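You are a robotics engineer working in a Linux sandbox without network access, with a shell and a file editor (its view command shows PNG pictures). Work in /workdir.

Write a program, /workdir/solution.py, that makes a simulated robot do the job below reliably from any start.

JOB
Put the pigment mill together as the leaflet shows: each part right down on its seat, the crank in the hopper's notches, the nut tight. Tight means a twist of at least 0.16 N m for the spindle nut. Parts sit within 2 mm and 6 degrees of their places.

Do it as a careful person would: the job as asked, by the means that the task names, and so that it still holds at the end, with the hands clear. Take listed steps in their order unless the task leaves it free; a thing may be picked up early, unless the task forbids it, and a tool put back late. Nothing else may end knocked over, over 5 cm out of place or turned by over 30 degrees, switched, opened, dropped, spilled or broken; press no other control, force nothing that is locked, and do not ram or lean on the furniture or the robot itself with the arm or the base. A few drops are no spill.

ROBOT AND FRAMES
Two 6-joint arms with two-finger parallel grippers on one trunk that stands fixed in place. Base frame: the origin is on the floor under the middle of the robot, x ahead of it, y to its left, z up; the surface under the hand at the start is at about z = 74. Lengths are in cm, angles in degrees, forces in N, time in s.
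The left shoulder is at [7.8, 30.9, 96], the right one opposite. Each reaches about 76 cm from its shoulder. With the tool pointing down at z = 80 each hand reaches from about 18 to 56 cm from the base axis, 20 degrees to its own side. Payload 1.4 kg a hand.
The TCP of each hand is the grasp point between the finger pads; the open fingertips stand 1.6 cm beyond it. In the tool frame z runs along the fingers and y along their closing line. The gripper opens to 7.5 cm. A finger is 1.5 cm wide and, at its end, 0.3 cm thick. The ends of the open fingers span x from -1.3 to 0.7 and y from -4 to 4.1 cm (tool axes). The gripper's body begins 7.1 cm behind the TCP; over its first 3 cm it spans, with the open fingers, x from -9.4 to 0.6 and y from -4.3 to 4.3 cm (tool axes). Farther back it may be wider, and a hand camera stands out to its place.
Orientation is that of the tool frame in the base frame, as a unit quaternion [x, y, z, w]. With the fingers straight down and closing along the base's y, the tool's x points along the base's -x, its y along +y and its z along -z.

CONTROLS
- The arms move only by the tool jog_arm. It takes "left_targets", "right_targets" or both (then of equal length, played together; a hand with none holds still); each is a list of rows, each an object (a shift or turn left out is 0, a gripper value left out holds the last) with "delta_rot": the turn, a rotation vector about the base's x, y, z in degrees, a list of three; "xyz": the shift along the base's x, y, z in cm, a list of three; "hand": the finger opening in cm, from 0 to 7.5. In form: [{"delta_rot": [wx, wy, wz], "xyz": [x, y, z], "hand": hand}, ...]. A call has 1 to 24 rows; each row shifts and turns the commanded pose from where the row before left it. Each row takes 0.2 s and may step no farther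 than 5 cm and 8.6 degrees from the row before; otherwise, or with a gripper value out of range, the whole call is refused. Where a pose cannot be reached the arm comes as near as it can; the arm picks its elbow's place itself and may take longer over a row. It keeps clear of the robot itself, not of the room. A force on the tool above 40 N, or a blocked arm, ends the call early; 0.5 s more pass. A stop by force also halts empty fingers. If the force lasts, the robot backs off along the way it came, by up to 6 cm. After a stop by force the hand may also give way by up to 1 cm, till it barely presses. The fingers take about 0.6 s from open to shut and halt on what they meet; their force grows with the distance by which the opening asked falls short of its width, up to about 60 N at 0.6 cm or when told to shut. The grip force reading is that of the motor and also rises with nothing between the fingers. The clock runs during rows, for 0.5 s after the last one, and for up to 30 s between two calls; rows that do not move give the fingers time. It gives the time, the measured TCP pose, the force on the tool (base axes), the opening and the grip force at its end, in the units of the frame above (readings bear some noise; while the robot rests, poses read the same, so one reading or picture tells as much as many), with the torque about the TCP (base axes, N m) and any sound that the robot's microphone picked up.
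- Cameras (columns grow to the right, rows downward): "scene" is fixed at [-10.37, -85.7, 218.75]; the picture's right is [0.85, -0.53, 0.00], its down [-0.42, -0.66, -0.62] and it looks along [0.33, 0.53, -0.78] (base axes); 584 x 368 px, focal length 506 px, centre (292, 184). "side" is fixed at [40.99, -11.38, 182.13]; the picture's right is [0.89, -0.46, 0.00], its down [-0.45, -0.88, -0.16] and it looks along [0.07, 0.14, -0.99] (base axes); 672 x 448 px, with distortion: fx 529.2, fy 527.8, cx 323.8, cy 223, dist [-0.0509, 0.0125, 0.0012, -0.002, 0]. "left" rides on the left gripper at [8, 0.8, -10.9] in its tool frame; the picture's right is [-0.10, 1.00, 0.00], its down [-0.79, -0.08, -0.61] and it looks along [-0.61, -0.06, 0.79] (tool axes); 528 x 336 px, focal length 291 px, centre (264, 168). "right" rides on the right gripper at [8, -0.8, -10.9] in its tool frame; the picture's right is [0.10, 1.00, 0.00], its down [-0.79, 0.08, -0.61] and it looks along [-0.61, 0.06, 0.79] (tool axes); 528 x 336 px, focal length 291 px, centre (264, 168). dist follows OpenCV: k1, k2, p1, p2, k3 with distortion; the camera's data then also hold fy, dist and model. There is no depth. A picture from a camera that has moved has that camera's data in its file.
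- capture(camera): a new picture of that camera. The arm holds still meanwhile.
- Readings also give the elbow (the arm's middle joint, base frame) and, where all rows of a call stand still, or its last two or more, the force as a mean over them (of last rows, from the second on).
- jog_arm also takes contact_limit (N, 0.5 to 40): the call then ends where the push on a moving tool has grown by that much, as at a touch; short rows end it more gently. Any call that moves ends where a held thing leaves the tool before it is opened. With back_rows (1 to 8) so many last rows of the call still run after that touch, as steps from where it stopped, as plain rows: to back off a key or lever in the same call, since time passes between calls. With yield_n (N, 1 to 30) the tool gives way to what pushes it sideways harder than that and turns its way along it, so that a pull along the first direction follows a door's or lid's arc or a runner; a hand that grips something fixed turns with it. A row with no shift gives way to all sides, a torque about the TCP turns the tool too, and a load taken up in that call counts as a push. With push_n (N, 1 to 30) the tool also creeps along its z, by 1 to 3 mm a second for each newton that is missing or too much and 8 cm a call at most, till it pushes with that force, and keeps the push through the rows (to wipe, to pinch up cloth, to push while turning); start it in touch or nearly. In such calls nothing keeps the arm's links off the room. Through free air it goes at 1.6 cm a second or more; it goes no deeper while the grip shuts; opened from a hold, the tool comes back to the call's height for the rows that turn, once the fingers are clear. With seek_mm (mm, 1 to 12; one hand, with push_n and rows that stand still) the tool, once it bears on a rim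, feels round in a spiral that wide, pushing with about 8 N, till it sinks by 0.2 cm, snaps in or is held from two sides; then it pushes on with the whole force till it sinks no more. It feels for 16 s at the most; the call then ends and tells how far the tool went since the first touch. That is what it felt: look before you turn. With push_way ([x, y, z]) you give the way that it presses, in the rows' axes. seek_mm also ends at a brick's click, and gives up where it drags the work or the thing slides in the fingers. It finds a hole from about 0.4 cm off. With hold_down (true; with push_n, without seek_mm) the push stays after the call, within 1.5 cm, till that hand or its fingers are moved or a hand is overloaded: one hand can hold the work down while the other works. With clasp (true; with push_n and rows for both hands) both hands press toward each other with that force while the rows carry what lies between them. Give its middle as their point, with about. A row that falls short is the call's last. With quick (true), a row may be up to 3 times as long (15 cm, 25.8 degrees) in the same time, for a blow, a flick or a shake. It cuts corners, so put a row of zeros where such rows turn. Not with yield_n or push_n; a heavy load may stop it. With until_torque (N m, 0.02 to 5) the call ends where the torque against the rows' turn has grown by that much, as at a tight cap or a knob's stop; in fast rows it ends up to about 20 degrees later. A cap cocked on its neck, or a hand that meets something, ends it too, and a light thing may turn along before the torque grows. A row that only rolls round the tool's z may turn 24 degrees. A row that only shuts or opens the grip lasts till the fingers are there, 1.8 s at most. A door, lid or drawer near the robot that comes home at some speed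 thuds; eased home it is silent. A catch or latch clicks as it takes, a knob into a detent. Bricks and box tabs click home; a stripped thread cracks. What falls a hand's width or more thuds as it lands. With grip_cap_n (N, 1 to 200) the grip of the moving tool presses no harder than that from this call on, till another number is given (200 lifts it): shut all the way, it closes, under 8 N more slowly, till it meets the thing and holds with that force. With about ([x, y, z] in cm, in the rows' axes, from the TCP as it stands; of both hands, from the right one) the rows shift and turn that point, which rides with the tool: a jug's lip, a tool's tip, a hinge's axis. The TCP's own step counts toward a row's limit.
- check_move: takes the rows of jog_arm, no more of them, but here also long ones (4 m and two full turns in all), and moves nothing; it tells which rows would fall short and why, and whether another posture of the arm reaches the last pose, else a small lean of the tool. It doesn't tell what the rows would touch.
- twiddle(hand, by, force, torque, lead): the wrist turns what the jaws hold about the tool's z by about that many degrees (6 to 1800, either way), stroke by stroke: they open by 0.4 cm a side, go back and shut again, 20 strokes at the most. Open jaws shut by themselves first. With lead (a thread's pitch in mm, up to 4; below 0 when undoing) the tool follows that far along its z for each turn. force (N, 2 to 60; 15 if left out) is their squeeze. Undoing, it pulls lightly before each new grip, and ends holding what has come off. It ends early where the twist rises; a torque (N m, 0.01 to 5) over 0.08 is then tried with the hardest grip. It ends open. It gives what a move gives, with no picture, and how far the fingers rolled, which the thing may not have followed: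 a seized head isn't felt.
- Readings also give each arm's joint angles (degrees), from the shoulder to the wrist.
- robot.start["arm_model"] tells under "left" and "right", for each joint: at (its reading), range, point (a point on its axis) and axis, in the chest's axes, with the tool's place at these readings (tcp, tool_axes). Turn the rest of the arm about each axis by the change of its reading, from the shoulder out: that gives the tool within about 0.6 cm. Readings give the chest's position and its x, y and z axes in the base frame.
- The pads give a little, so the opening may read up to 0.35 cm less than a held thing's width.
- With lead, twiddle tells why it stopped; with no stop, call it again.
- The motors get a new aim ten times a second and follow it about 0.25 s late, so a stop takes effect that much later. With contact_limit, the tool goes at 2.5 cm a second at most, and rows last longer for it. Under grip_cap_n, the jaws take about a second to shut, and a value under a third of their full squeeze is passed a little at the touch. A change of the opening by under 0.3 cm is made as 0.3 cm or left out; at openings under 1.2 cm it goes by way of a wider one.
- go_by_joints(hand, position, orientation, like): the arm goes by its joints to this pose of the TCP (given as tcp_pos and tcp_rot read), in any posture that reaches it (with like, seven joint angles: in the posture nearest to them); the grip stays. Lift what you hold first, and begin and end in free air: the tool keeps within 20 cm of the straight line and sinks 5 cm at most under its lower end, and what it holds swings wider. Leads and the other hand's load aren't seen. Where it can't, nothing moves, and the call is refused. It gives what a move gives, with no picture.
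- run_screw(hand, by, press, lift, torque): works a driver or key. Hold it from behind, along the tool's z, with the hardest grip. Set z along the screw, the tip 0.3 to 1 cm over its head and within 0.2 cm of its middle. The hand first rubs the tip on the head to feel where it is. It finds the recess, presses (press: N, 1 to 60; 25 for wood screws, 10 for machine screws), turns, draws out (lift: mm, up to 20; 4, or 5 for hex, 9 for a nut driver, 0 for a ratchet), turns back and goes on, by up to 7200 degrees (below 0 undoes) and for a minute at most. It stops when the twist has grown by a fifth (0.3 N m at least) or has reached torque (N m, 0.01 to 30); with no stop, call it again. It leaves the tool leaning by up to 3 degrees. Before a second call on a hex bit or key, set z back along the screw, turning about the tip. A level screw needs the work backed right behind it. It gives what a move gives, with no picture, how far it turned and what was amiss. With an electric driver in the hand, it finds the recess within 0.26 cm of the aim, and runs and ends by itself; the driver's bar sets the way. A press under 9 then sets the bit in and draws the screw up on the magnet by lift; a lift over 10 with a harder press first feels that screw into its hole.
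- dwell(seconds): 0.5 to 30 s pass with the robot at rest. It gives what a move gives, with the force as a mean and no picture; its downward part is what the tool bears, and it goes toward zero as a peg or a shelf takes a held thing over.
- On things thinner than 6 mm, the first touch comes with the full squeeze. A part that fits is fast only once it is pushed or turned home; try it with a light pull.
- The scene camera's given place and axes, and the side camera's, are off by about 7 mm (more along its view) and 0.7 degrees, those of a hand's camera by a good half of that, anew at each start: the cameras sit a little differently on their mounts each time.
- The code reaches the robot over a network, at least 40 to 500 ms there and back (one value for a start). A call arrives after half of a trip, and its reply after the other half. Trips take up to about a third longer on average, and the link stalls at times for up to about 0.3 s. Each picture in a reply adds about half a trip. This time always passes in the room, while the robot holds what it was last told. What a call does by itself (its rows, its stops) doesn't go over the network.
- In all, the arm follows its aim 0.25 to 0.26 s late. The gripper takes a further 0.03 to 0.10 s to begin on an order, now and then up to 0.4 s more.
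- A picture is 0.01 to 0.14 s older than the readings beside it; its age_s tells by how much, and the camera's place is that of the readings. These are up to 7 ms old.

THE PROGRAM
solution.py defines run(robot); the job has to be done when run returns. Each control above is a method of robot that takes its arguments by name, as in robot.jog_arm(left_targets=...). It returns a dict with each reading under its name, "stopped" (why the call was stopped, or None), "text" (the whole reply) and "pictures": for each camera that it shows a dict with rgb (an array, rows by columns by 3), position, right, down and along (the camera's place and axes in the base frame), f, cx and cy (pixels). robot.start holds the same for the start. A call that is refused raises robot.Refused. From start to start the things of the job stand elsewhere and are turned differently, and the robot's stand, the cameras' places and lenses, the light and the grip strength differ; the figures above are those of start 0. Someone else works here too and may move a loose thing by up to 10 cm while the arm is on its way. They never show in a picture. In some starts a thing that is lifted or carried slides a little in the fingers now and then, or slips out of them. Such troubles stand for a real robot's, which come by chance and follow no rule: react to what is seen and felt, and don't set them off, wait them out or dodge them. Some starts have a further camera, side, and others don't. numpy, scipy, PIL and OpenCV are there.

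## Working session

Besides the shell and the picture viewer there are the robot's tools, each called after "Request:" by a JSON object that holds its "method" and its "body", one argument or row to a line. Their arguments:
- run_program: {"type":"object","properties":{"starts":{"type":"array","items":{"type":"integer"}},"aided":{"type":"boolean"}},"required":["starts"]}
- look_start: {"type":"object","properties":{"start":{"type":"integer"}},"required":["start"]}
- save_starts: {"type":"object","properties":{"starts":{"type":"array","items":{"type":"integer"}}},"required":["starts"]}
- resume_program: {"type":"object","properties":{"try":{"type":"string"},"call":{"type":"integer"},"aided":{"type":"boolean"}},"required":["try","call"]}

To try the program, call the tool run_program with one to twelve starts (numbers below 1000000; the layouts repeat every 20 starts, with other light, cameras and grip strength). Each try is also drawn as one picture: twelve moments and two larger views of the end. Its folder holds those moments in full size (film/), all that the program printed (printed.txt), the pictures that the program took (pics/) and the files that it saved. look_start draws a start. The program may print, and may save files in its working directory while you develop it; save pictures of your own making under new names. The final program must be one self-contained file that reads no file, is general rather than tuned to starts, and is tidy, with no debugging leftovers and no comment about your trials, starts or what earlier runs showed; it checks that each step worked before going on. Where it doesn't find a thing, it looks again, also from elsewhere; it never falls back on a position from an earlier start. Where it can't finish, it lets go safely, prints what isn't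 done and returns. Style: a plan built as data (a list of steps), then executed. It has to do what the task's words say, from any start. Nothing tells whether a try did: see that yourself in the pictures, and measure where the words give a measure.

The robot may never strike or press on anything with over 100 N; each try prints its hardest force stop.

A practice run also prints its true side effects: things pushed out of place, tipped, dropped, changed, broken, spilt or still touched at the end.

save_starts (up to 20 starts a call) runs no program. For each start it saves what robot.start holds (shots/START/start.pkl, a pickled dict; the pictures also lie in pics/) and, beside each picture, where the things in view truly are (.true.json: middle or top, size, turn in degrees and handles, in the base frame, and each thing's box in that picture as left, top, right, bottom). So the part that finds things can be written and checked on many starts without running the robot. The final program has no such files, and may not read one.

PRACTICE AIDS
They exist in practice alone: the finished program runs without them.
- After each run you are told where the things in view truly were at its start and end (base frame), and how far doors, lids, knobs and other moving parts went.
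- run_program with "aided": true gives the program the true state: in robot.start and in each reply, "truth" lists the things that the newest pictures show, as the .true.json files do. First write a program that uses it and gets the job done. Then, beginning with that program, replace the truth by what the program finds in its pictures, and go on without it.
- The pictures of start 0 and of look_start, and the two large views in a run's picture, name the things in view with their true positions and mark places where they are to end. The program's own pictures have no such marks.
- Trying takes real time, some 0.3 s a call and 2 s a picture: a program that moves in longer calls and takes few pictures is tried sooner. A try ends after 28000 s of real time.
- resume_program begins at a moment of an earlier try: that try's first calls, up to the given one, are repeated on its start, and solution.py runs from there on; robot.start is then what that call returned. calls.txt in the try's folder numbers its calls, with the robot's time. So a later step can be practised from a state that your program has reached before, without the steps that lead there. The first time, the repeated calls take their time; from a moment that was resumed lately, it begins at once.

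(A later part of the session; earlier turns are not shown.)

View /workdir/z.png

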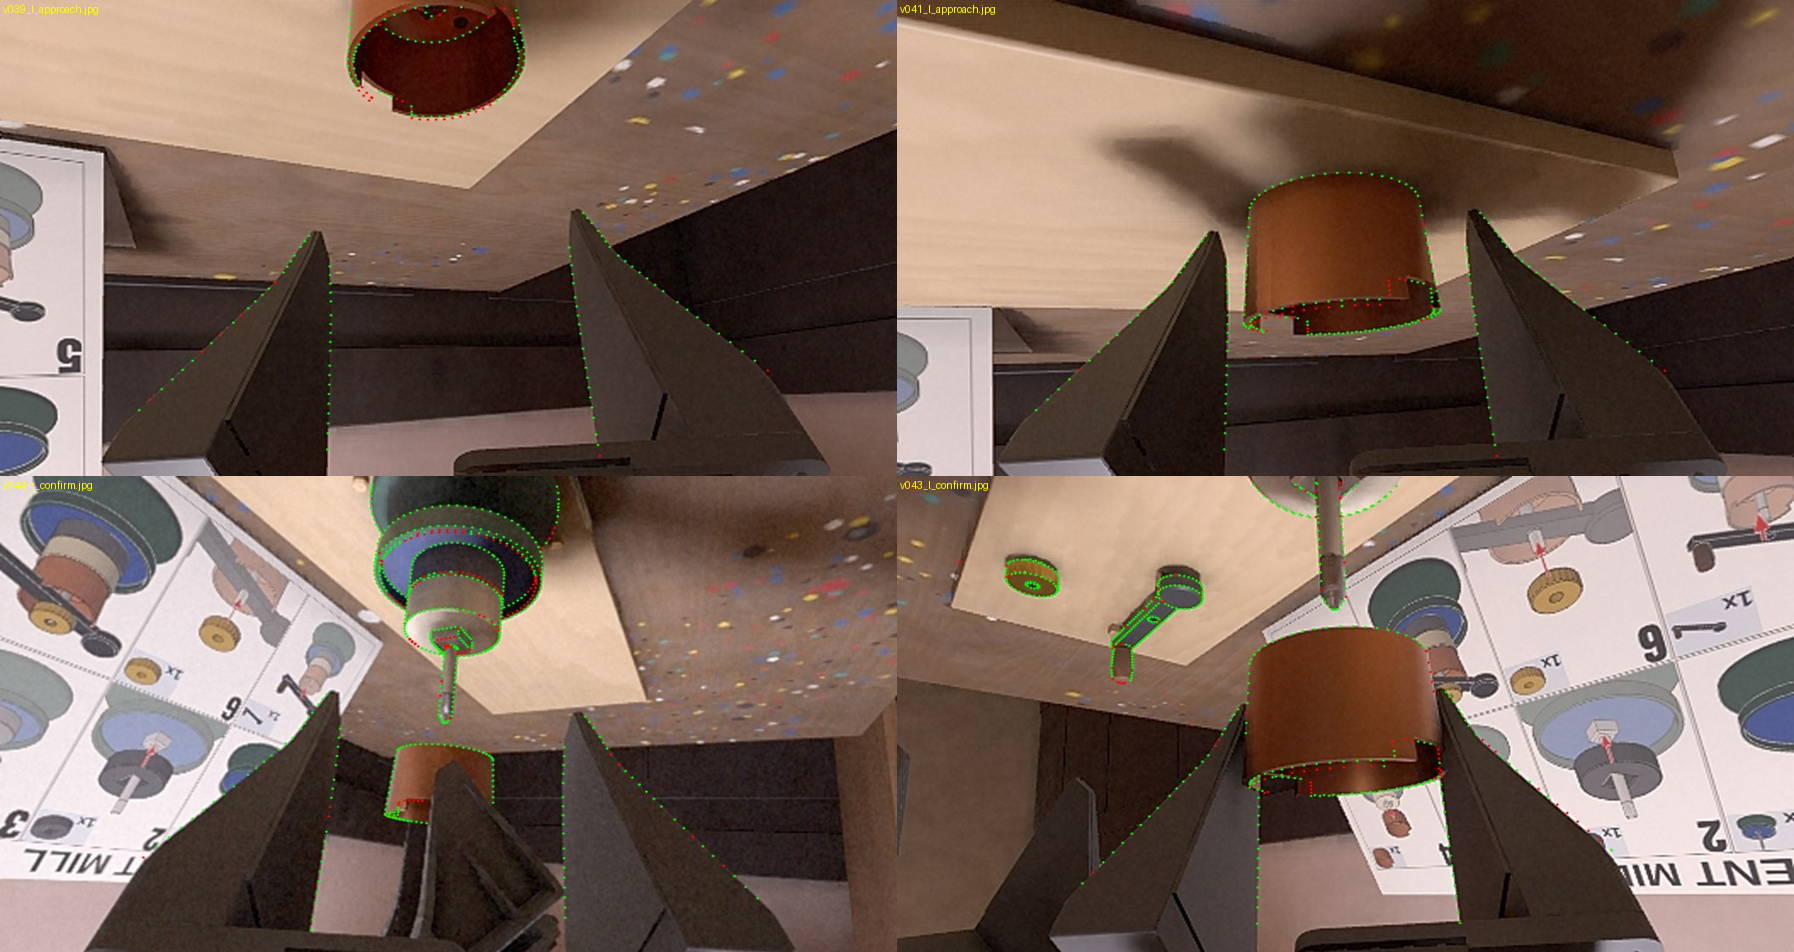

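```bash
cd /workdir/dev; ls; ls src; wc -l src/*.py; cat src/a_geom.py src/b_shapes.py
```

```text
a2.py
cal0.py
cal1.py
cal2.py
cams0.pkl
cams1.pkl
cams3.pkl
camsall.pkl
colors.py
crop.py
dims.json
dims.py
dims2.json
e1.py
e2.py
e3.py
e4.py
emb.py
fing.py
fitall.py
fr.py
kcal.py
kin.py
lg.py
lib0.py
load.py
mk.sh
mkd.sh
mont.py
mv.py
rz.py
shapes0.py
show.py
show2.py
slips.py
src
src_v1
src_v2
t1.py
t2.py
t3.py
t4.py
vis0.py
win.py
a_geom.py
b_shapes.py
c_vision.py
d_world.py
e_motion.py
f_job.py
g_plan.py
y_debug.py
y_state.py
z_exp.py
   104 src/a_geom.py
   217 src/b_shapes.py
   161 src/c_vision.py
   303 src/d_world.py
   100 src/e_motion.py
   527 src/f_job.py
    28 src/g_plan.py
   190 src/y_debug.py
     2 src/y_state.py
    40 src/z_exp.py
  1672 total
"""Puts the pigment mill together.

Both hand cameras fit the outlines of the parts to their pictures. One Kalman filter holds
the poses of all parts together with the errors of the arms, so every picture also
calibrates the arms. One hand carries a part while the other one watches from the side.
Units: cm, degrees. A part's frame has its origin in the middle of its underside.
"""
import itertools
import math
from dataclasses import dataclass

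import cv2
import numpy as np
from scipy.linalg import block_diag
from scipy.ndimage import gaussian_filter1d
from scipy.spatial.transform import Rotation

DEG = math.pi / 180
TABLE_Z = 74.0
FARTHEST_X = 75.0                       # nothing farther ahead is within reach
GOOD_FIT, GOOD_FIND = 0.35, 0.45        # share of an outline that has to lie on edges
ENOUGH_EDGE = 30                        # samples of an outline in sight


# ---------------------------------------------------------------- geometry

def turn(vector):
    return cv2.Rodrigues(np.asarray(vector, float) * DEG)[0]


def turn_of(R):
    return Rotation.from_matrix(R).as_rotvec() / DEG


def squared_up(R):
    u, _, v = np.linalg.svd(R)
    return u @ v


def pose(p=(0, 0, 0), R=np.eye(3)):
    T = np.eye(4)
    T[:3, :3], T[:3, 3] = R, p
    return T


def twist(x):
    return pose(x[:3], turn(x[3:]))


def twist_of(T):
    return np.r_[T[:3, 3], turn_of(T[:3, :3])]


def upright(p, yaw=0.0):
    return pose(p, turn((0, 0, yaw)))


def inv(T):
    return pose(-T[:3, :3].T @ T[:3, 3], T[:3, :3].T)


def apply(T, points):
    return np.asarray(points, float) @ T[:3, :3].T + T[:3, 3]


def between(A, B):
    """Shift and turn, in base axes, that lead from pose A to pose B."""
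    return np.r_[B[:3, 3] - A[:3, 3], turn_of(B[:3, :3] @ A[:3, :3].T)]


def moved(T, step):
    return pose(T[:3, 3] + step[:3], turn(step[3:]) @ T[:3, :3])


def raised(T, height):
    return pose((0, 0, height)) @ T


def yaw_of(T):
    return math.atan2(T[1, 0] - T[0, 1], T[0, 0] + T[1, 1]) / DEG


def tilt_of(T):
    return math.acos(np.clip(T[2, 2], -1, 1)) / DEG


def leaning(T):
    """The rotation of a pose without its yaw."""
    return T[:3, :3] @ turn((0, 0, -yaw_of(T)))


def wrap(angle, period=360):
    return (angle + period / 2) % period - period / 2


def norm(v):
    return float(np.linalg.norm(v))


def tool_axes(heading, lean):
    """Fingers that lean from straight down toward the heading; the camera trails behind."""
    return turn((0, 0, heading)) @ turn((0, -lean, 0)) @ np.diag([-1.0, 1.0, -1.0])


# ---------------------------------------------------------------- shapes
# An edge is an array of samples: a point and its tangent in each row.

SPACING = 0.3


def line(p, q, n=None):
    p, q = np.array(p, float), np.array(q, float)
    n = n or max(2, round(norm(q - p) / SPACING))
    along = (np.arange(n) + 0.8) / (n + 0.6)
    return np.c_[p + np.outer(along, q - p), np.tile((q - p) / norm(q - p), (n, 1))]


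def ring(r, z, x=0.0, n=None):
    a = np.linspace(0, 2 * math.pi, n or int(np.clip(20 * r, 12, 72)), endpoint=False)
    return np.c_[x + r * np.cos(a), r * np.sin(a), 0 * a + z, -np.sin(a), np.cos(a), 0 * a]


def placed(T, edge):
    return np.c_[apply(T, edge[:, :3]), edge[:, 3:] @ T[:3, :3].T]


def corners(half):
    return [(half, half), (-half, half), (-half, -half), (half, -half)]


def square(half, z):
    c = corners(half)
    return np.vstack([line((*c[i - 1], z), (*c[i], z), 6) for i in range(4)])


def posts(half, z0, z1):
    return np.vstack([line((*c, z0), (*c, z1), 3) for c in corners(half)])


class Block:
    def __init__(self, xs, half_y, zs):
        self.xs, self.half_y, self.zs = xs, half_y, zs

    def holds(self, P, grow):
        return ((P[..., 0] > self.xs[0] - grow) & (P[..., 0] < self.xs[1] + grow)
                & (abs(P[..., 1]) < self.half_y + grow)
                & (P[..., 2] > self.zs[0] - grow) & (P[..., 2] < self.zs[1] + grow))

    def silhouette(self, eye, hollow):
        return []


class Lathe:
    """A round (or square) solid, given by its (radius, height) profile from the bottom up."""

    def __init__(self, *profile, x=0.0, round=True):
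        self.r, self.z = np.array(profile, float).T
        self.x, self.round = x, round

    def holds(self, P, grow):
        x, y = abs(P[..., 0] - self.x), abs(P[..., 1])
        r = np.sqrt(x * x + y * y) if self.round else np.maximum(x, y)
        return ((P[..., 2] > self.z[0] - grow) & (P[..., 2] < self.z[-1] + grow)
                & (r < np.interp(P[..., 2], self.z, self.r) + grow))

    def silhouette(self, eye, hollow):
        """The edges where a face turned toward the eye meets one turned away."""
        end = 99 if hollow else 0
        r, z = np.r_[end, self.r, end], np.r_[self.z[0], self.z, self.z[-1]]
        dr, dz = np.diff(r), np.diff(z)
        edges = []
        for i in range(1, len(r) - 1):
            E = ring(r[i], z[i], self.x) if self.round else square(r[i], z[i])
            ray = eye - E[:, :3]
            outward = ray[:, 0] * E[:, 4] - ray[:, 1] * E[:, 3]
            below, above = (dz[k] * outward - dr[k] * ray[:, 2] for k in (i - 1, i))
            edges.append(E[below * above < 0])
        distance, bearing = math.hypot(eye[0] - self.x, eye[1]), math.atan2(eye[1], eye[0] - self.x)
        for i in range(1, len(r) - 2) if self.round and not hollow else ():
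            at_eye = r[i] + dr[i] / dz[i] * (eye[2] - z[i])
            if dz[i] > 0.35 and abs(at_eye) < distance:
                for a in bearing + np.array([1, -1]) * math.acos(at_eye / distance):
                    edges.append(line(*[(self.x + r[k] * math.cos(a), r[k] * math.sin(a), z[k])
                                        for k in (i, i + 1)]))
        return edges


class Fingers:
    """Both fingers in the tool frame, as sections at the heights Z."""
    Z = (-6.2, -5.0, -2.5, -0.6, 0.6, 1.6)
    FAR_X = (-6.7, -5.84, -4.09, -2.58, -1.61, -0.44)
    NEAR_X = (0.47, 0.49, 0.53, 0.56, 0.58, 0.6)
    INNER_Y = (0.25, 0.21, 0.12, 0.05, 0.01, -0.03)
    OUTER_Y = (2.9, 2.52, 1.41, 0.63, 0.46, 0.24)

    def __init__(self, opening):
        self.half = opening / 2

    def holds(self, P, grow):
        x, y, z = P[..., 0], abs(P[..., 1]) - self.half, P[..., 2]
        return ((z > -7.2) & (z < self.Z[-1] + grow) & (y > -grow) & (x < 0.6 + grow)
                & (x > np.interp(z, self.Z, self.FAR_X) - grow)
                & (y < np.interp(z, self.Z, self.OUTER_Y) + grow))

    def silhouette(self, eye, hollow):
        rims = [(self.NEAR_X, self.OUTER_Y), (self.FAR_X, self.INNER_Y)]
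        return [line(*[(x[k], side * (self.half + y[k]), self.Z[k]) for k in (i, i + 1)])
                for side in (1, -1) for x, y in rims for i in range(1, 5)]


class Shape:
    """Solids, less the holes, plus the inserts; creases are edges that show from any side."""

    def __init__(self, solids, holes=(), inserts=(), creases=(), *, middle, radius):
        self.solids, self.holes, self.inserts = list(solids), list(holes), list(inserts)
        self.creases, self.middle, self.radius = list(creases), np.array(middle, float), radius

    def holds(self, P, grow):
        inside = np.any([s.holds(P, grow) for s in self.solids], axis=0)
        for hole in self.holes:
            inside &= ~hole.holds(P, -grow)
        for insert in self.inserts:
            inside |= insert.holds(P, grow)
        return inside

    def outline(self, eye):
        edges = [e for s in self.solids + self.inserts + self.holes
                 for e in s.silhouette(eye, s in self.holes)]
        E = np.vstack(self.creases + edges)
        E = E[np.any([self.holds(E[:, :3] - (0, 0, sink), 0.08) for sink in (0, 0.08)], axis=0)]
        return E[np.unique(E.round(2), axis=0, return_index=True)[1]]

    def hides(self, P, eye, grow):
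        """Which of the points lie behind this shape, seen from the eye."""
        length = np.linalg.norm(eye - P, axis=1)
        ray = (eye - P) / length[:, None]
        nearest = ((self.middle - P) * ray).sum(1)
        half = np.sqrt(np.maximum(self.radius ** 2 + nearest ** 2 - ((self.middle - P) ** 2).sum(1), 0))
        first, last = np.maximum(nearest - half, 0.05), np.minimum(nearest + half, length - 4)
        hit = last > first
        steps = first[hit, None] + (last - first)[hit, None] * np.linspace(0, 1, 70) ** 1.3
        hit[hit] = self.holds(P[hit, None] + ray[hit, None] * steps[..., None], grow).any(1)
        return hit


HAND_BODY = [Block((-9.4, 0.6), 5.5, (-10.1, -7.1)), Block((-6.0, 2.8), 4.5, (-20.0, -10.1)),
             Block((2.8, 10.0), 2.2, (-13.5, -10.1))]


def hand_shape(opening):
    return Shape([Fingers(opening)] + HAND_BODY, middle=(0, 0, -9), radius=13.5)


def hand_points(opening):
    """Points all over a hand, for clearance checks."""
    fingers = np.vstack(Fingers(opening).silhouette(None, False))[:, :3]
    blocks = [np.mgrid[b.xs[0]:b.xs[1]:9j, -b.half_y:b.half_y:9j, b.zs[0]:b.zs[1]:5j].reshape(3, -1).T
              for b in HAND_BODY]
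    return np.vstack([fingers] + blocks)


# ---------------------------------------------------------------- the kit
# Colours are relative to the surface around a part: log brightness, red - green, blue - green.

@dataclass(frozen=True, eq=False)
class Model:
    name: str
    shape: Shape
    symmetry: int                  # the turn after which it looks the same (0: any)
    spots: np.ndarray              # points on its top ...
    colour: tuple                  # ... and their colour
    surround: np.ndarray           # points on the surface around it


MILL = Model(
    "mill base",
    Shape([Lathe((5.75, 0), (5.75, 0.78), (5.56, 0.92), (2.35, 2.0), (2.02, 3.05), (4.97, 4.18), (4.97, 5.37))],
          [Lathe((4.67, 4.64), (4.67, 5.5))],
          [Lathe((0.8, 4), (0.8, 5.58), (0.6, 5.8), round=False), Lathe((0.38, 5.8), (0.38, 13.72), (0.14, 14.12))],
          [ring(4.97, 5.37), ring(4.67, 5.37), ring(4.67, 4.64),
           square(0.8, 4.64), square(0.8, 5.58), posts(0.8, 4.64, 5.58)], middle=(0, 0, 6), radius=8.6),
    90, ring(3.5, 4.7, n=10), (-0.3, -0.29, 0.64), ring(9.0, 0, n=15))
BEDSTONE = Model(
    "bedstone",
    Shape([Lathe((2.69, 0), (2.79, 0.11), (2.79, 1.89), (2.68, 2.0))],
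          [Lathe((0.82, -1), (0.82, 1.87), (0.95, 2.0), (0.95, 2.1), round=False)], [],
          [ring(2.79, 1.89), square(0.82, 1.87)], middle=(0, 0, 1), radius=3.1),
    90, ring(2.0, 2.0, n=10), (-0.2, -0.16, 0.31), ring(4.6, 0, n=15))
RUNNER = Model(
    "runner stone",
    Shape([Lathe((2.69, 0), (2.79, 0.1), (2.79, 2.09), (2.68, 2.22)),
           Lathe((0.9, 2.0), (0.9, 2.85), (0.77, 3.0), round=False)],
          [Lathe((0.39, -1), (0.39, 3.1))], [],
          [ring(2.79, 2.09), square(0.9, 2.22), square(0.9, 2.85), posts(0.9, 2.22, 2.85), ring(0.39, 3.0)],
          middle=(0, 0, 1.2), radius=3.2),
    90, ring(2.0, 2.2, n=10), (0.33, -0.11, 0.14), ring(4.6, 0, n=15))
HOPPER = Model(
    "copper hopper",
    Shape([Lathe((2.62, 0), (2.86, 3.41))],
          [Lathe((2.42, 0.25), (2.69, 3.55)), Block((-9, 9), 0.88, (2.86, 9)), Block((-0.89, 0.89), 0.89, (-1, 2))],
          [], [ring(2.68, 3.41), square(0.89, 0.25)]
          + [line((x, y, 2.86), (x, y, 3.41), 4) for x in (2.63, -2.63) for y in (0.88, -0.88)]
          + [line((x, -0.7, 2.86), (x, 0.7, 2.86), 5) for x in (2.68, -2.68)], middle=(0, 0, 1.7), radius=3.4),
    180, ring(2.0, 2.4, n=10), (-1.05, 0.6, -0.4), ring(4.8, 0, n=15))
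CRANK = Model(
    "crank",
    Shape([Block((-4.78, 7.36), 0.74, (0, 0.74)), Lathe((1.57, 0.13), (1.57, 0.94), (1.4, 1.13), x=-4.78),
           Lathe((0.73, 0.74), (0.87, 2.83), (0.74, 3.75), (0.42, 3.98), x=6.52)],
          [Lathe((0.42, -1), (0.42, 0.9))], [],
          [line((-3.4, y, z), (7.36, y, z), 24) for y in (0.74, -0.74) for z in (0, 0.74)]
          + [line((7.36, -0.74, z), (7.36, 0.74, z), 4) for z in (0, 0.74)]
          + [line((7.36, y, 0), (7.36, y, 0.74), 3) for y in (0.74, -0.74)]
          + [ring(1.57, 0.94, -4.78), ring(0.42, 0.74)], middle=(0.6, 0, 1.5), radius=7.6),
    360, np.vstack([ring(0.9, 1.1, -4.78, 4), line((-3, 0, 0.7), (5.5, 0, 0.7), 6)]), (-0.85, -0.13, 0.32),
    np.vstack([line((-5, y, -0.5), (6, y, -0.5), 7) for y in (3, -3)]))
NUT = Model(
    "spindle nut",
    Shape([Lathe((0.79, 0), (0.79, 0.45), (1.57, 0.55), (1.57, 1.36), (1.5, 1.5))], [Lathe((0.39, -1), (0.39, 1.6))],
          [], [ring(1.5, 1.5), ring(0.39, 1.5)], middle=(0, 0, 0.8), radius=1.9),
    0, ring(1.05, 1.5, n=10), (-0.9, 0.24, -0.54), ring(3.0, 0, n=15))
```

```bash
cd /workdir/dev; cat src/c_vision.py src/d_world.py
```

```text
# ---------------------------------------------------------------- pictures

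@dataclass
class Fit:
    """A shape's pose in the camera, what the edges tell about it, and how well they agree."""
    pose: np.ndarray
    information: np.ndarray = None
    pull: np.ndarray = None
    score: float = 0.0
    samples: int = 0


class Picture:
    LAST_ROW = 268                 # the gripper's rail fills the picture from here down

    def __init__(self, data):
        self.rgb = data["rgb"].astype(np.float32)
        self.f, self.centre = data["f"], np.array([data["cx"], data["cy"]]) - 0.5
        self.height, self.width = self.rgb.shape[:2]
        self.edge_maps = None

    def project(self, P):
        return self.centre + self.f * P[..., :2] / np.maximum(P[..., 2:], 0.5)

    def shows(self, uv):
        return (uv > 3).all(-1) & (uv < (self.width - 4, self.LAST_ROW)).all(-1)

    def sample(self, uv):
        uv = uv.astype(np.float32)
        return cv2.remap(self.rgb, uv[..., 0], uv[..., 1], cv2.INTER_LINEAR, borderMode=cv2.BORDER_REPLICATE)

    def marks(self, T, E):
        """Pixels and normals of edge samples, and how the pixels move with a twist of the shape."""
        P = apply(T, E[:, :3])
        uv = self.project(P)
        slope = np.concatenate([np.tile(self.f * np.eye(2), (len(P), 1, 1)), (self.centre - uv)[..., None]], 2)
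        slope = slope / np.maximum(P[:, 2], 0.5)[:, None, None] @ T[:3, :3]
        tangent = (slope @ E[:, 3:, None])[..., 0]
        normal = tangent[:, ::-1] * (-1, 1) / (np.linalg.norm(tangent, axis=1, keepdims=True) + 1e-9)
        return uv, normal, np.concatenate([slope, np.cross(E[:, None, :3], slope) * DEG], 2)

    def nearest_edges(self, uv, normal, reach):
        """Offset to the best edge along each normal, and a weight for its strength."""
        offsets = np.arange(-2 * reach - 2, 2 * reach + 2.01, 0.5)
        across, along = uv[:, None] + offsets[:, None] * normal[:, None], normal[:, None, ::-1] * (1, -1)
        profile = sum(self.sample(across + k * along) for k in (-1.3, 0, 1.3)) / 3
        rise = 2 * np.linalg.norm(gaussian_filter1d(profile, 1.3, axis=1, order=1), axis=2)
        strength = rise / (rise + 0.08 * (gaussian_filter1d(profile.mean(2), 3, axis=1) + 30))
        peak = np.zeros(rise.shape, bool)
        peak[:, 2:-2] = (rise[:, 2:-2] >= rise[:, 1:-3]) & (rise[:, 2:-2] > rise[:, 3:-1])
        merit = peak * strength ** 2 * np.exp(-0.5 * (offsets / reach) ** 2)
        i, k = np.arange(len(uv)), merit.argmax(1).clip(1, len(offsets) - 2)
        a, b, c = rise[i, k - 1], rise[i, k], rise[i, k + 1]
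        offset = offsets[k] + 0.25 * np.clip((a - c) / np.minimum(a - 2 * b + c, -1e-6), -1, 1)
        return offset, np.clip((strength[i, k] - 0.2) / 0.35, 0, 1) * (merit[i, k] > 0) * self.shows(uv)

    def edge_map(self, uv, normal):
        """How much blurred edge with the given normal there is at the pixels."""
        if self.edge_maps is None:
            smooth = cv2.GaussianBlur(self.rgb, (0, 0), 0.8)
            gx, gy = cv2.Sobel(smooth, -1, 1, 0) / 8, cv2.Sobel(smooth, -1, 0, 1) / 8
            xx, xy, yy = (gx * gx).sum(2), (gx * gy).sum(2), (gy * gy).sum(2)
            rise, angle = np.sqrt(xx + yy), 0.5 * np.arctan2(2 * xy, xx - yy)
            strength = (rise / (rise + 0.06 * (cv2.GaussianBlur(smooth.mean(2), (0, 0), 1.5) + 30))) ** 2
            maps = np.array([strength * (np.cos(angle - k * math.pi / 12) ** 2) ** 6 for k in range(12)])
            self.edge_maps = np.array([cv2.GaussianBlur(m, (0, 0), 2.0) - 0.7 * cv2.GaussianBlur(m, (0, 0), 5.0)
                                       for m in maps])
        way = np.rint(np.arctan2(normal[:, 1], normal[:, 0]) * 12 / math.pi).astype(int) % 12
        u, v = np.rint(uv[..., 0]).astype(int), np.rint(uv[..., 1]).astype(int)
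        return self.edge_maps[way, v.clip(0, self.height - 1), u.clip(0, self.width - 1)] * self.shows(uv)

    def guesses(self, T, E, doubt):
        """Twists, drawn from the doubt about pose T, that bring the edges near ones in the picture."""
        uv, normal, motion = self.marks(T, E[::1 + len(E) // 90])
        blur = np.einsum("nai,ij,naj->n", motion, doubt, motion).mean() ** 0.5
        if blur < 1.0:
            return [np.zeros(6)]
        rng = np.random.default_rng(0)

        def draw(spread, count):
            values, axes = np.linalg.eigh(spread)
            return rng.normal(size=(count, 6)) * np.sqrt(np.maximum(values, 0)) @ axes.T

        def merit(twists):
            return self.edge_map(uv + np.einsum("nai,ki->kna", motion, twists), normal).mean(1)

        def distinct(twists, count):
            twists, chosen = twists[np.argsort(-merit(twists))[:400]], []
            while len(twists) and len(chosen) < count:
                chosen.append(twists[0])
                apart = twists - twists[0]
                twists = twists[np.einsum("ki,ij,kj->k", apart, metric, apart) > 2.5 ** 2]
            return chosen

        metric = np.einsum("nai,naj->ij", motion, motion) / len(uv)
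        near = np.linalg.solve(np.eye(6) + doubt @ metric / 1.5 ** 2, doubt)
        found = distinct(draw(2 * doubt, int(np.clip(150 * blur ** 1.5, 400, 12000))), 10)
        for _ in range(2):
            found = distinct(np.vstack([z + draw(near, 150) for z in found]), 6)
        return [np.zeros(6)] + found[:4]

    def refine(self, T, edges_at, doubt, start, reaches):
        """Robust least squares of the edge offsets, held to pose T by the doubt about it."""
        z = start
        for i, reach in enumerate(reaches):
            if i % 4 == 0:
                E = edges_at(T @ twist(z))
            if len(E) < 8:
                return Fit(T)
            seen = T @ twist(z)
            uv, normal, motion = self.marks(seen, E)
            offset, strength = self.nearest_edges(uv, normal, reach)
            A = (normal[:, None] @ motion)[:, 0]
            weight = strength / (1 + (2 * offset / reach) ** 2) / (0.6 * reach) ** 2
            information, pull = A.T @ (A * weight[:, None]), A.T @ (weight * offset)
            last, z = z, np.linalg.solve(np.eye(6) + doubt @ information, doubt @ (pull + information @ z))
        agreement = strength * np.exp(-(offset / 0.8) ** 2)
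        surprise = last @ np.linalg.solve(doubt + 1e-5 * np.eye(6), last)
        return Fit(seen, information, pull, (agreement.sum() - 0.25 * surprise) / (len(E) + 10), len(E))

    def fit(self, T, edges_at, doubt):
        E = edges_at(T)
        if len(E) < 8:
            return Fit(T)
        tries = [self.refine(T, lambda _: E, doubt, z, (2.5, 2, 1.5, 1.2)) for z in self.guesses(T, E, doubt)]
        best = max(tries, key=lambda fit: fit.score)
        return self.refine(T, edges_at, doubt, twist_of(inv(T) @ best.pose), (1.5, 1.5, 1.2, 1, 1, 1, 1))

    def colour_match(self, model, poses):
        """For poses of a part in the camera: how well its top shows the part's colour (0 to 1)."""
        def colours(points):
            P = np.einsum("kij,nj->kni", poses[:, :3, :3], points[:, :3]) + poses[:, None, :3, 3]
            c = np.log(self.sample(self.project(P)) + 8)
            return np.stack([c.mean(2), c[..., 0] - c[..., 1], c[..., 2] - c[..., 1]], 2)

        contrast = colours(model.spots) - np.median(colours(model.surround), axis=1)[:, None]
        tolerance = np.array([0.25, 0.08, 0.08]) + np.array([0.35, 0.25, 0.25]) * np.abs(model.colour)
        return np.exp(-0.5 * (((contrast - model.colour) / tolerance) ** 2).sum(2)).mean(1)

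    def candidates(self, model, camera, rest):
        """Poses at the height of the pose `rest` where the colours fit the part."""
        uv = np.mgrid[4:self.width - 4:3, 4:self.LAST_ROW:3].reshape(2, -1).T
        rays = np.c_[(uv - self.centre) / self.f, np.ones(len(uv))] @ camera[:3, :3].T
        rays = rays[rays[:, 2] < -0.2]
        places = camera[:3, 3] + rays * ((rest[2, 3] - camera[2, 3]) / rays[:, 2:])
        places = places[(np.linalg.norm(places - camera[:3, 3], axis=1) < 55) & (places[:, 0] < FARTHEST_X)]
        if not len(places):
            return []
        yaws = range(0, 360, 10) if model.symmetry == 360 else [0]
        poses = np.concatenate([np.tile(upright((0, 0, 0), yaw) @ rest, (len(places), 1, 1)) for yaw in yaws])
        poses[:, :3, 3] = np.tile(places, (len(yaws), 1))
        match = np.concatenate([self.colour_match(model, inv(camera) @ T) for T in np.split(poses, len(yaws))])
        found = []
        while match.max() > 0.3 and len(found) < 5:
            found.append(poses[match.argmax()])
            match[np.linalg.norm(poses[:, :3, 3] - found[-1][:3, 3], axis=1) < 2.5] = 0
        if model.symmetry == 360:
            found += [T @ upright((1.0, 0, 0), 180) for T in found]
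        return found


# ---------------------------------------------------------------- what is known of the world

def adjoint(T):
    """Maps a twist in the frame T to one in base axes, about the base's origin."""
    A = np.zeros((6, 6))
    A[:3, :3] = A[3:, 3:] = T[:3, :3]
    A[:3, 3:] = np.cross(T[:3, 3], T[:3, :3], axis=0) * DEG
    return A


def at_point(twists, point):
    """Twists about the base's origin (columns) as shifts of a point and turns."""
    return np.vstack([twists[:3] + np.cross(twists[3:] * DEG, point, axis=0), twists[3:]])


class Frame:
    """A pose relative to a parent frame; six entries of the filter's state are its errors, in the parent's axes."""

    def __init__(self, world, parent, local, spread):
        self.world, self.parent, self.local = world, parent, local
        self.slots = world.enlist(self, np.zeros(6))
        self.loosen(spread)

    def pose(self):
        return self.parent.pose() @ self.local if self.parent else self.local

    def axes(self):
        """Maps a twist in its own axes to one in its parent's."""
        return adjoint(pose(R=self.local[:3, :3]))

    def jacobian(self):
        J = self.parent.jacobian() if self.parent else np.zeros((6, len(self.world.doubt)))
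        J[:, self.slots] += adjoint(self.pose()) @ self.axes().T
        return J

    def correct(self, errors):
        self.local = moved(self.local, errors)

    def loosen(self, spread):
        """Adds doubt, given along and about its own axes."""
        self.world.doubt[np.ix_(self.slots, self.slots)] += self.axes() * np.square(spread) @ self.axes().T

    def put(self, parent, T, spread):
        """Forget all about this frame: it is near pose T."""
        self.parent, self.local = parent, inv(parent.pose()) @ T
        self.world.doubt[self.slots] = self.world.doubt[:, self.slots] = 0
        self.loosen(spread)

    def hand_over(self, parent, spread):
        """From now on this frame moves with another parent."""
        relative = self.world.sensitivity(self, parent)
        self.parent, self.local = parent, inv(parent.pose()) @ self.pose()
        change = np.eye(len(self.world.doubt))
        change[self.slots] = self.axes() @ relative
        self.world.doubt = change @ self.world.doubt @ change.T
        self.loosen(spread)


class Part(Frame):
    def __init__(self, world, model):
        super().__init__(world, None, np.eye(4), np.zeros(6))
        self.model, self.name, self.shape, self.known = model, model.name, model.shape, False


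class Arm:
    """The tool frame: the pose that the motors report, corrected by errors of the joints."""
    OFFSET = np.array([1.2, 1.2, 1.2, 3.0, 3.0, 3.0])    # fixed for a run
    PLAY = np.array([0.2, 0.25, 0.25, 0.5, 0.5, 0.5])    # changes with posture and load

    def __init__(self, world, name, start):
        self.world, self.name = world, name
        model, chest = start["arm_model"][name], pose(start["chest position"], np.array(start["chest axes"]).T)
        self.joints = [i for i, axis in enumerate(model["axis"]) if norm(axis) > 0.5]
        self.zero, self.range = (np.array(model[key], float)[self.joints] for key in ("at", "range"))
        self.points = apply(chest, model["point"])[self.joints]
        self.axes = [chest[:3, :3] @ model["axis"][i] / norm(model["axis"][i]) for i in self.joints]
        self.tool = chest @ pose(model["tcp"], squared_up(np.array(model["tool_axes"]).T))
        self.errors = np.zeros(12)
        self.slots = world.enlist(self, np.r_[self.OFFSET, self.PLAY])
        self.angles = self.zero
        self.read(start)
        data = start["pictures"][name]
        lens = pose(data["position"], squared_up(np.array([data["right"], data["down"], data["along"]]).T))
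        self.camera = Frame(world, self, inv(self.reported) @ lens, (0.3, 0.3, 0.5, 0.4, 0.4, 0.4))

    def read(self, reply):
        name = self.name
        angles = np.array(reply[name + "_joint angles"], float)[self.joints]
        travel, self.angles = norm(angles - self.angles), angles
        self.reported = pose(reply[name + "_tcp_pos"], Rotation.from_quat(reply[name + "_tcp_rot"]).as_matrix())
        self.opening = reply[name + "_grip_width"]
        self.force, self.torque = np.array(reply[name + "_wrist_force"]), np.array(reply[name + "_wrist_torque"])
        self.shape, self.cache = hand_shape(self.opening), None
        if travel > 0.15:
            self.forget_play(math.exp(-0.01 - travel / 80))

    def forget_play(self, kept):
        play, doubt = self.slots[6:], self.world.doubt
        doubt[play] *= kept
        doubt[:, play] *= kept
        doubt[play, play] += (1 - kept ** 2) * self.PLAY ** 2
        self.correct(np.r_[np.zeros(6), (kept - 1) * self.errors[6:]])

    def give_way(self):
        """The joints may have yielded to a load."""
        self.world.doubt[self.slots[6:], self.slots[6:]] += 2 * self.PLAY ** 2

    def forward(self, angles):
        """The tool's pose at these joint angles, and its twists (about the origin) for each joint."""
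        T, points, axes = np.eye(4), [], []
        for point, axis, angle in zip(self.points, self.axes, angles - self.zero):
            points.append(apply(T, point))
            axes.append(T[:3, :3] @ axis)
            R = turn(axis * angle)
            T = T @ pose(point - R @ point, R)
        return T @ self.tool, np.c_[np.cross(points, axes) * DEG, axes].T

    def solve(self, target, margin=4.0, start=None):
        """Joint readings at which the tool truly has the target pose; None if out of reach."""
        target, errors = target @ inv(self.state()[2]), self.errors[:6] + self.errors[6:]
        limits = self.range + (margin, -margin)
        limits[2, 0] += 3 * margin          # the elbow is never stretched out
        angles, scale = self.angles if start is None else start, np.array([1, 1, 1, 0.3, 0.3, 0.3])
        for _ in range(25):
            T, J = self.forward(angles + errors)
            miss, J = between(T, target) * scale, at_point(J, T[:3, 3]) * scale[:, None]
            if norm(miss) < 0.003:
                return angles
            step = np.linalg.solve(J.T @ J + 1e-4 * np.eye(6), J.T @ miss)
            angles = np.clip(angles + step * min(1, 25 / np.abs(step).max()), *limits.T)
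        return None

    def state(self):
        if self.cache is None:
            T, J = self.forward(self.angles + self.errors[:6] + self.errors[6:])
            rounding = inv(self.forward(self.angles)[0]) @ self.reported
            self.cache = T @ rounding, J, rounding
        return self.cache

    def pose(self):
        return self.state()[0]

    def jacobian(self):
        J = np.zeros((6, len(self.world.doubt)))
        J[:, self.slots] = np.tile(self.state()[1], 2)
        return J

    def correct(self, errors):
        self.errors, self.cache = self.errors + errors, None


class World:
    """An error-state Kalman filter over both arms, their cameras, the board and the parts."""
    FINE, ROUGH = (0.015, 0.015, 0.015, 0.15, 0.15, 0.15), (0.3, 0.3, 0.3, 5, 5, 15)     # trust in a fit

    def __init__(self, start):
        self.members, self.doubt = [], np.zeros((0, 0))
        self.arms = [Arm(self, name, start) for name in ("left", "right")]
        self.board = Frame(self, None, pose((0, 0, TABLE_Z + 1)), (0, 0, 1.5, 0, 0, 0))
        self.parts = {model.name: Part(self, model) for model in (MILL, BEDSTONE, RUNNER, HOPPER, CRANK, NUT)}

    def read(self, reply):
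        for arm in self.arms:
            arm.read(reply)

    def enlist(self, member, spread):
        self.members.append(member)
        self.doubt = block_diag(self.doubt, np.diag(np.square(spread)))
        return np.arange(len(self.doubt) - len(spread), len(self.doubt))

    def sensitivity(self, frame, other):
        """How the frame's pose relative to the other one, in its own axes, depends on the state."""
        return adjoint(inv(frame.pose())) @ (frame.jacobian() - other.jacobian())

    def doubt_between(self, frame, other):
        H = self.sensitivity(frame, other)
        return H @ self.doubt @ H.T

    def hidden(self, P, eye, but):
        """Which of the points (base frame) lie behind a hand or a known part."""
        hidden = np.zeros(len(P), bool)
        for thing in self.arms + [part for part in self.parts.values() if part.known]:
            if thing not in but:
                back = inv(thing.pose())
                hidden |= thing.shape.hides(apply(back, P), apply(back, eye), 0.12 if thing in self.arms else 0.04)
        return hidden

    def stacked(self, thing):
        """A part with all that sits on it."""
        above = [part for part in self.parts.values() if part.parent is thing and thing not in self.arms]
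        return [thing] + [member for part in above for member in self.stacked(part)]

    def visible_edges(self, thing, camera, picture):
        """A function from the thing's pose in the camera to its edge samples in plain sight."""
        lens, members = camera.pose(), self.stacked(thing)
        shapes = [(member.shape, inv(member.pose()) @ thing.pose()) for member in members]

        def edges_at(T):
            eye = inv(T)[:3, 3]
            E = np.vstack([placed(inv(into), shape.outline(apply(into, eye))) for shape, into in shapes])
            P = apply(T, E[:, :3])
            E = E[picture.shows(picture.project(P)) & (P[:, 2] > 3)]
            for shape, into in shapes if thing not in self.arms else ():
                E = E[~shape.hides(apply(into, E[:, :3]), apply(into, eye), -0.04)]
            return E[~self.hidden(apply(lens @ T, E[:, :3]), lens[:3, 3], members)]

        return edges_at

    def fit(self, thing, camera, picture, extra=np.zeros(6)):
        return picture.fit(inv(camera.pose()) @ thing.pose(), self.visible_edges(thing, camera, picture),
                           self.doubt_between(thing, camera) + np.diag(np.square(extra)))

    def absorb(self, thing, camera, fit, error=FINE):
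        damping = np.linalg.inv(np.eye(6) + fit.information * np.square(error))
        information, pull, total = damping @ fit.information, damping @ fit.pull, np.zeros(len(self.doubt))
        for _ in range(3):
            H = self.sensitivity(thing, camera)
            gain = self.doubt @ H.T @ np.linalg.inv(np.eye(6) + information @ H @ self.doubt @ H.T)
            miss = twist_of(inv(thing.pose()) @ camera.pose() @ fit.pose)
            step = gain @ (pull + information @ (miss + H @ total)) - total
            total += step
            for member in self.members:
                member.correct(step[member.slots])
        self.doubt -= gain @ information @ H @ self.doubt
        self.doubt = (self.doubt + self.doubt.T) / 2

    def line_up(self, part, camera, picture):
        """While the camera's place is vague, takes no more from a part than roughly where it is."""
        if np.trace(self.doubt_between(part, camera)[:3, :3]) > 0.6 ** 2:
            fit = self.fit(part, camera, picture, (0, 0, 0, 0, 0, 6))
            if fit.score > GOOD_FIT:
                self.absorb(part, camera, fit, self.ROUGH)

    def check_yaw(self, part, camera, picture):
        """Tries a round part at all its yaws, in case it was first seen from too far to tell."""
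        local, symmetry, doubt = part.local, part.model.symmetry, (0, 0, 0, 0, 0, 6)

        def score(yaw):
            part.local = local @ upright((0, 0, 0), yaw)
            return self.fit(part, camera, picture, doubt).score + 0.015 * (yaw == 0)

        if 0 < symmetry < 360:
            part.local = local @ upright((0, 0, 0), max(range(-symmetry // 2, symmetry // 2, 15), key=score))
            part.loosen(doubt)

    def track(self, thing, camera, picture, slack=None, arm=None):
        """Corrects the state by the thing's edges. It may be off by the slack; if so, then by fault of the arm if given.

        Returns True if it is there, False if it is not, None if the picture cannot tell.
        """
        fit = self.fit(thing, camera, picture)
        if slack is not None and fit.samples >= ENOUGH_EDGE:
            shifted = self.fit(thing, camera, picture, slack)
            if shifted.score > max(fit.score + 0.06, GOOD_FIND):
                fit = shifted
                if arm:
                    arm.give_way()
                else:
                    thing.loosen(slack)
        thing.score = fit.score
        if fit.score > GOOD_FIT:
            self.absorb(thing, camera, fit)
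            return True
        return False if fit.samples >= ENOUGH_EDGE else None

    def search(self, part, camera, picture):
        """Looks for a part anywhere on or beside the board. If it is not in the picture, nothing changes."""
        model, before = part.model, (part.parent, part.local, self.doubt.copy())
        on_rests = model is CRANK
        rest = self.board.pose() @ upright((0, 0, 0.5 * on_rests), yaw_of(part.pose()))
        flat = (1.0, 1.0, 0.5, 1.5, 1.5, 8) if on_rests else (0.6, 0.6, 0.02, 0.15, 0.15, 8)

        def attempt(T, spread):
            part.put(self.board, T, spread)
            fit = self.fit(part, camera, picture)
            return fit.score * picture.colour_match(model, fit.pose[None])[0] ** 0.2, T, spread, fit

        def best_of(tries):
            return max(tries, key=lambda result: result[0], default=(0,))

        def settled(spread):
            best = best_of(attempt(T, spread) for T in candidates)
            if best[0] > 0.2 and model.symmetry:
                yaws = range(-model.symmetry // 2, model.symmetry // 2, 15) if model.symmetry < 360 else [0]
                best = best_of(attempt(best[1] @ upright((0, 0, 0), yaw), spread) for yaw in yaws)
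                yaw = yaw_of(inv(best[1]) @ camera.pose() @ best[3].pose)
                best = attempt(best[1] @ upright((0, 0, 0), yaw), spread)
            return best

        candidates = picture.candidates(model, camera.pose(), rest)
        best = settled(flat)
        if best[0] < GOOD_FIND and before[0] is not None:
            best = settled((1.0, 1.0, 0.8, 10, 10, 8))
        part.score = best[0]
        if best[0] < GOOD_FIND:
            part.parent, part.local, self.doubt = before
            return False
        part.put(self.board, best[1], best[2])
        self.absorb(part, camera, best[3])
        part.known = True
        return True
```

```bash
cd /workdir/dev; cat src/e_motion.py
```

```text
# ---------------------------------------------------------------- moving

class Trouble(Exception):
    """A step did not work out."""


class Hand:
    """Moves one arm. Its joints trail their commands, so it closes in on a pose in several moves."""
    FRICTION = np.array([0.1, 0.26, 0.26, 0.6, 0.55, 0.55])     # how far each joint trails
    OPEN = 7.5

    def __init__(self, robot, world, arm):
        self.robot, self.world, self.arm, self.name = robot, world, arm, arm.name
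        self.side = 1 if arm.name == "left" else -1
        self.lead = np.zeros(6)

    def pose(self):
        return self.arm.pose()

    def heading(self):
        """Where the fingers lean to."""
        x, y = self.pose()[:2, 1]
        return math.atan2(-x, y) / DEG

    def lean(self):
        return 180 - tilt_of(self.pose())

    def bearing(self, point):
        """The heading from the shoulder to a point."""
        x, y = (point - self.arm.points[0])[:2]
        return math.atan2(y, x) / DEG

    def jog(self, rows, **options):
        """Plays the rows; tells why they were stopped, if they were."""
        for first in range(0, len(rows), 24):
            reply = self.robot.jog_arm(**{self.name + "_targets": rows[first:first + 24]}, **options)
            self.world.read(reply)
            if reply["stopped"]:
                return reply["stopped"]
        return None

    def grip(self, opening, force=200):
        stopped = self.jog([{"hand": float(opening)}, {}], grip_cap_n=force)
        if stopped and opening == 0:
            raise Trouble(f"the {self.name} hand was stopped while closing: {stopped}")

    def glide(self, path, **options):
        """Moves through true tool poses, a row for each, adding each joint's friction the way that it turns."""
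        arm, rows = self.arm, []
        angles, lead = arm.angles, self.lead
        command = arm.forward(angles + lead)[0]
        for target in path:
            goal = arm.solve(target, margin=0.5, start=angles)
            if goal is None:
                raise Trouble(f"the {self.name} hand cannot reach {target[:3, 3].round(1)}")
            way = goal - angles
            lead = lead + np.clip(np.abs(way) / 0.12, 0, 1) ** 2 * (np.sign(way) * self.FRICTION - lead)
            before, command, angles = command, arm.forward(goal + lead)[0], goal
            step = between(before, command)
            count = math.ceil(max(norm(step[:3]) / 4.8, norm(step[3:]) / 8.4, 0.5))
            rows += [{"xyz": (step[:3] / count).tolist(), "delta_rot": (step[3:] / count).tolist()}] * count
        stopped = self.jog(rows, **options)
        self.lead = np.zeros(6) if stopped else np.clip(lead + angles - arm.angles, -self.FRICTION, self.FRICTION)
        return stopped

    def step_to(self, target, pace=2.5):
        start = self.pose()
        step = between(start, target)
        count = max(1, math.ceil(norm(step[:3]) / pace), math.ceil(norm(step[3:]) / min(6, 3 * pace)))
        stopped = self.glide([moved(start, step * (k + 1) / count) for k in range(count)])
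        if stopped:
            raise Trouble(f"the {self.name} hand was stopped: {stopped}")

    def move(self, target, tolerance=1.5, point=(0, 0, 0), pace=2.5, tries=8):
        """Brings the tool to the target, till a point of it (tool frame) is within the tolerance."""
        for _ in range(tries):
            miss = between(self.pose() @ pose(point), target @ pose(point))
            if norm(miss[:3] * (1, 1, 0.5)) < tolerance and norm(miss[3:]) < 0.5 + 3 * tolerance:
                return
            self.step_to(target, pace)

    def travel(self, target, height, tolerance=1.5):
        """Goes to the target by way of a safe height."""
        if norm((target - self.pose())[:2, 3]) > 3:
            for T in (self.pose(), target):
                over = raised(T, max(0.0, height - T[2, 3]))
                for _ in range(8):
                    if self.reaches(over):
                        break
                    over = pose(turn((0, 0, self.bearing(over[:3, 3]))) @ (-1.5, 0, 0)) @ over
                self.move(over)
        self.move(target, tolerance)

    def reaches(self, *targets):
        return all(self.arm.solve(T) is not None for T in targets)

    def picture(self):
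        return Picture(self.robot.capture(camera=self.name)["pictures"][self.name])
```

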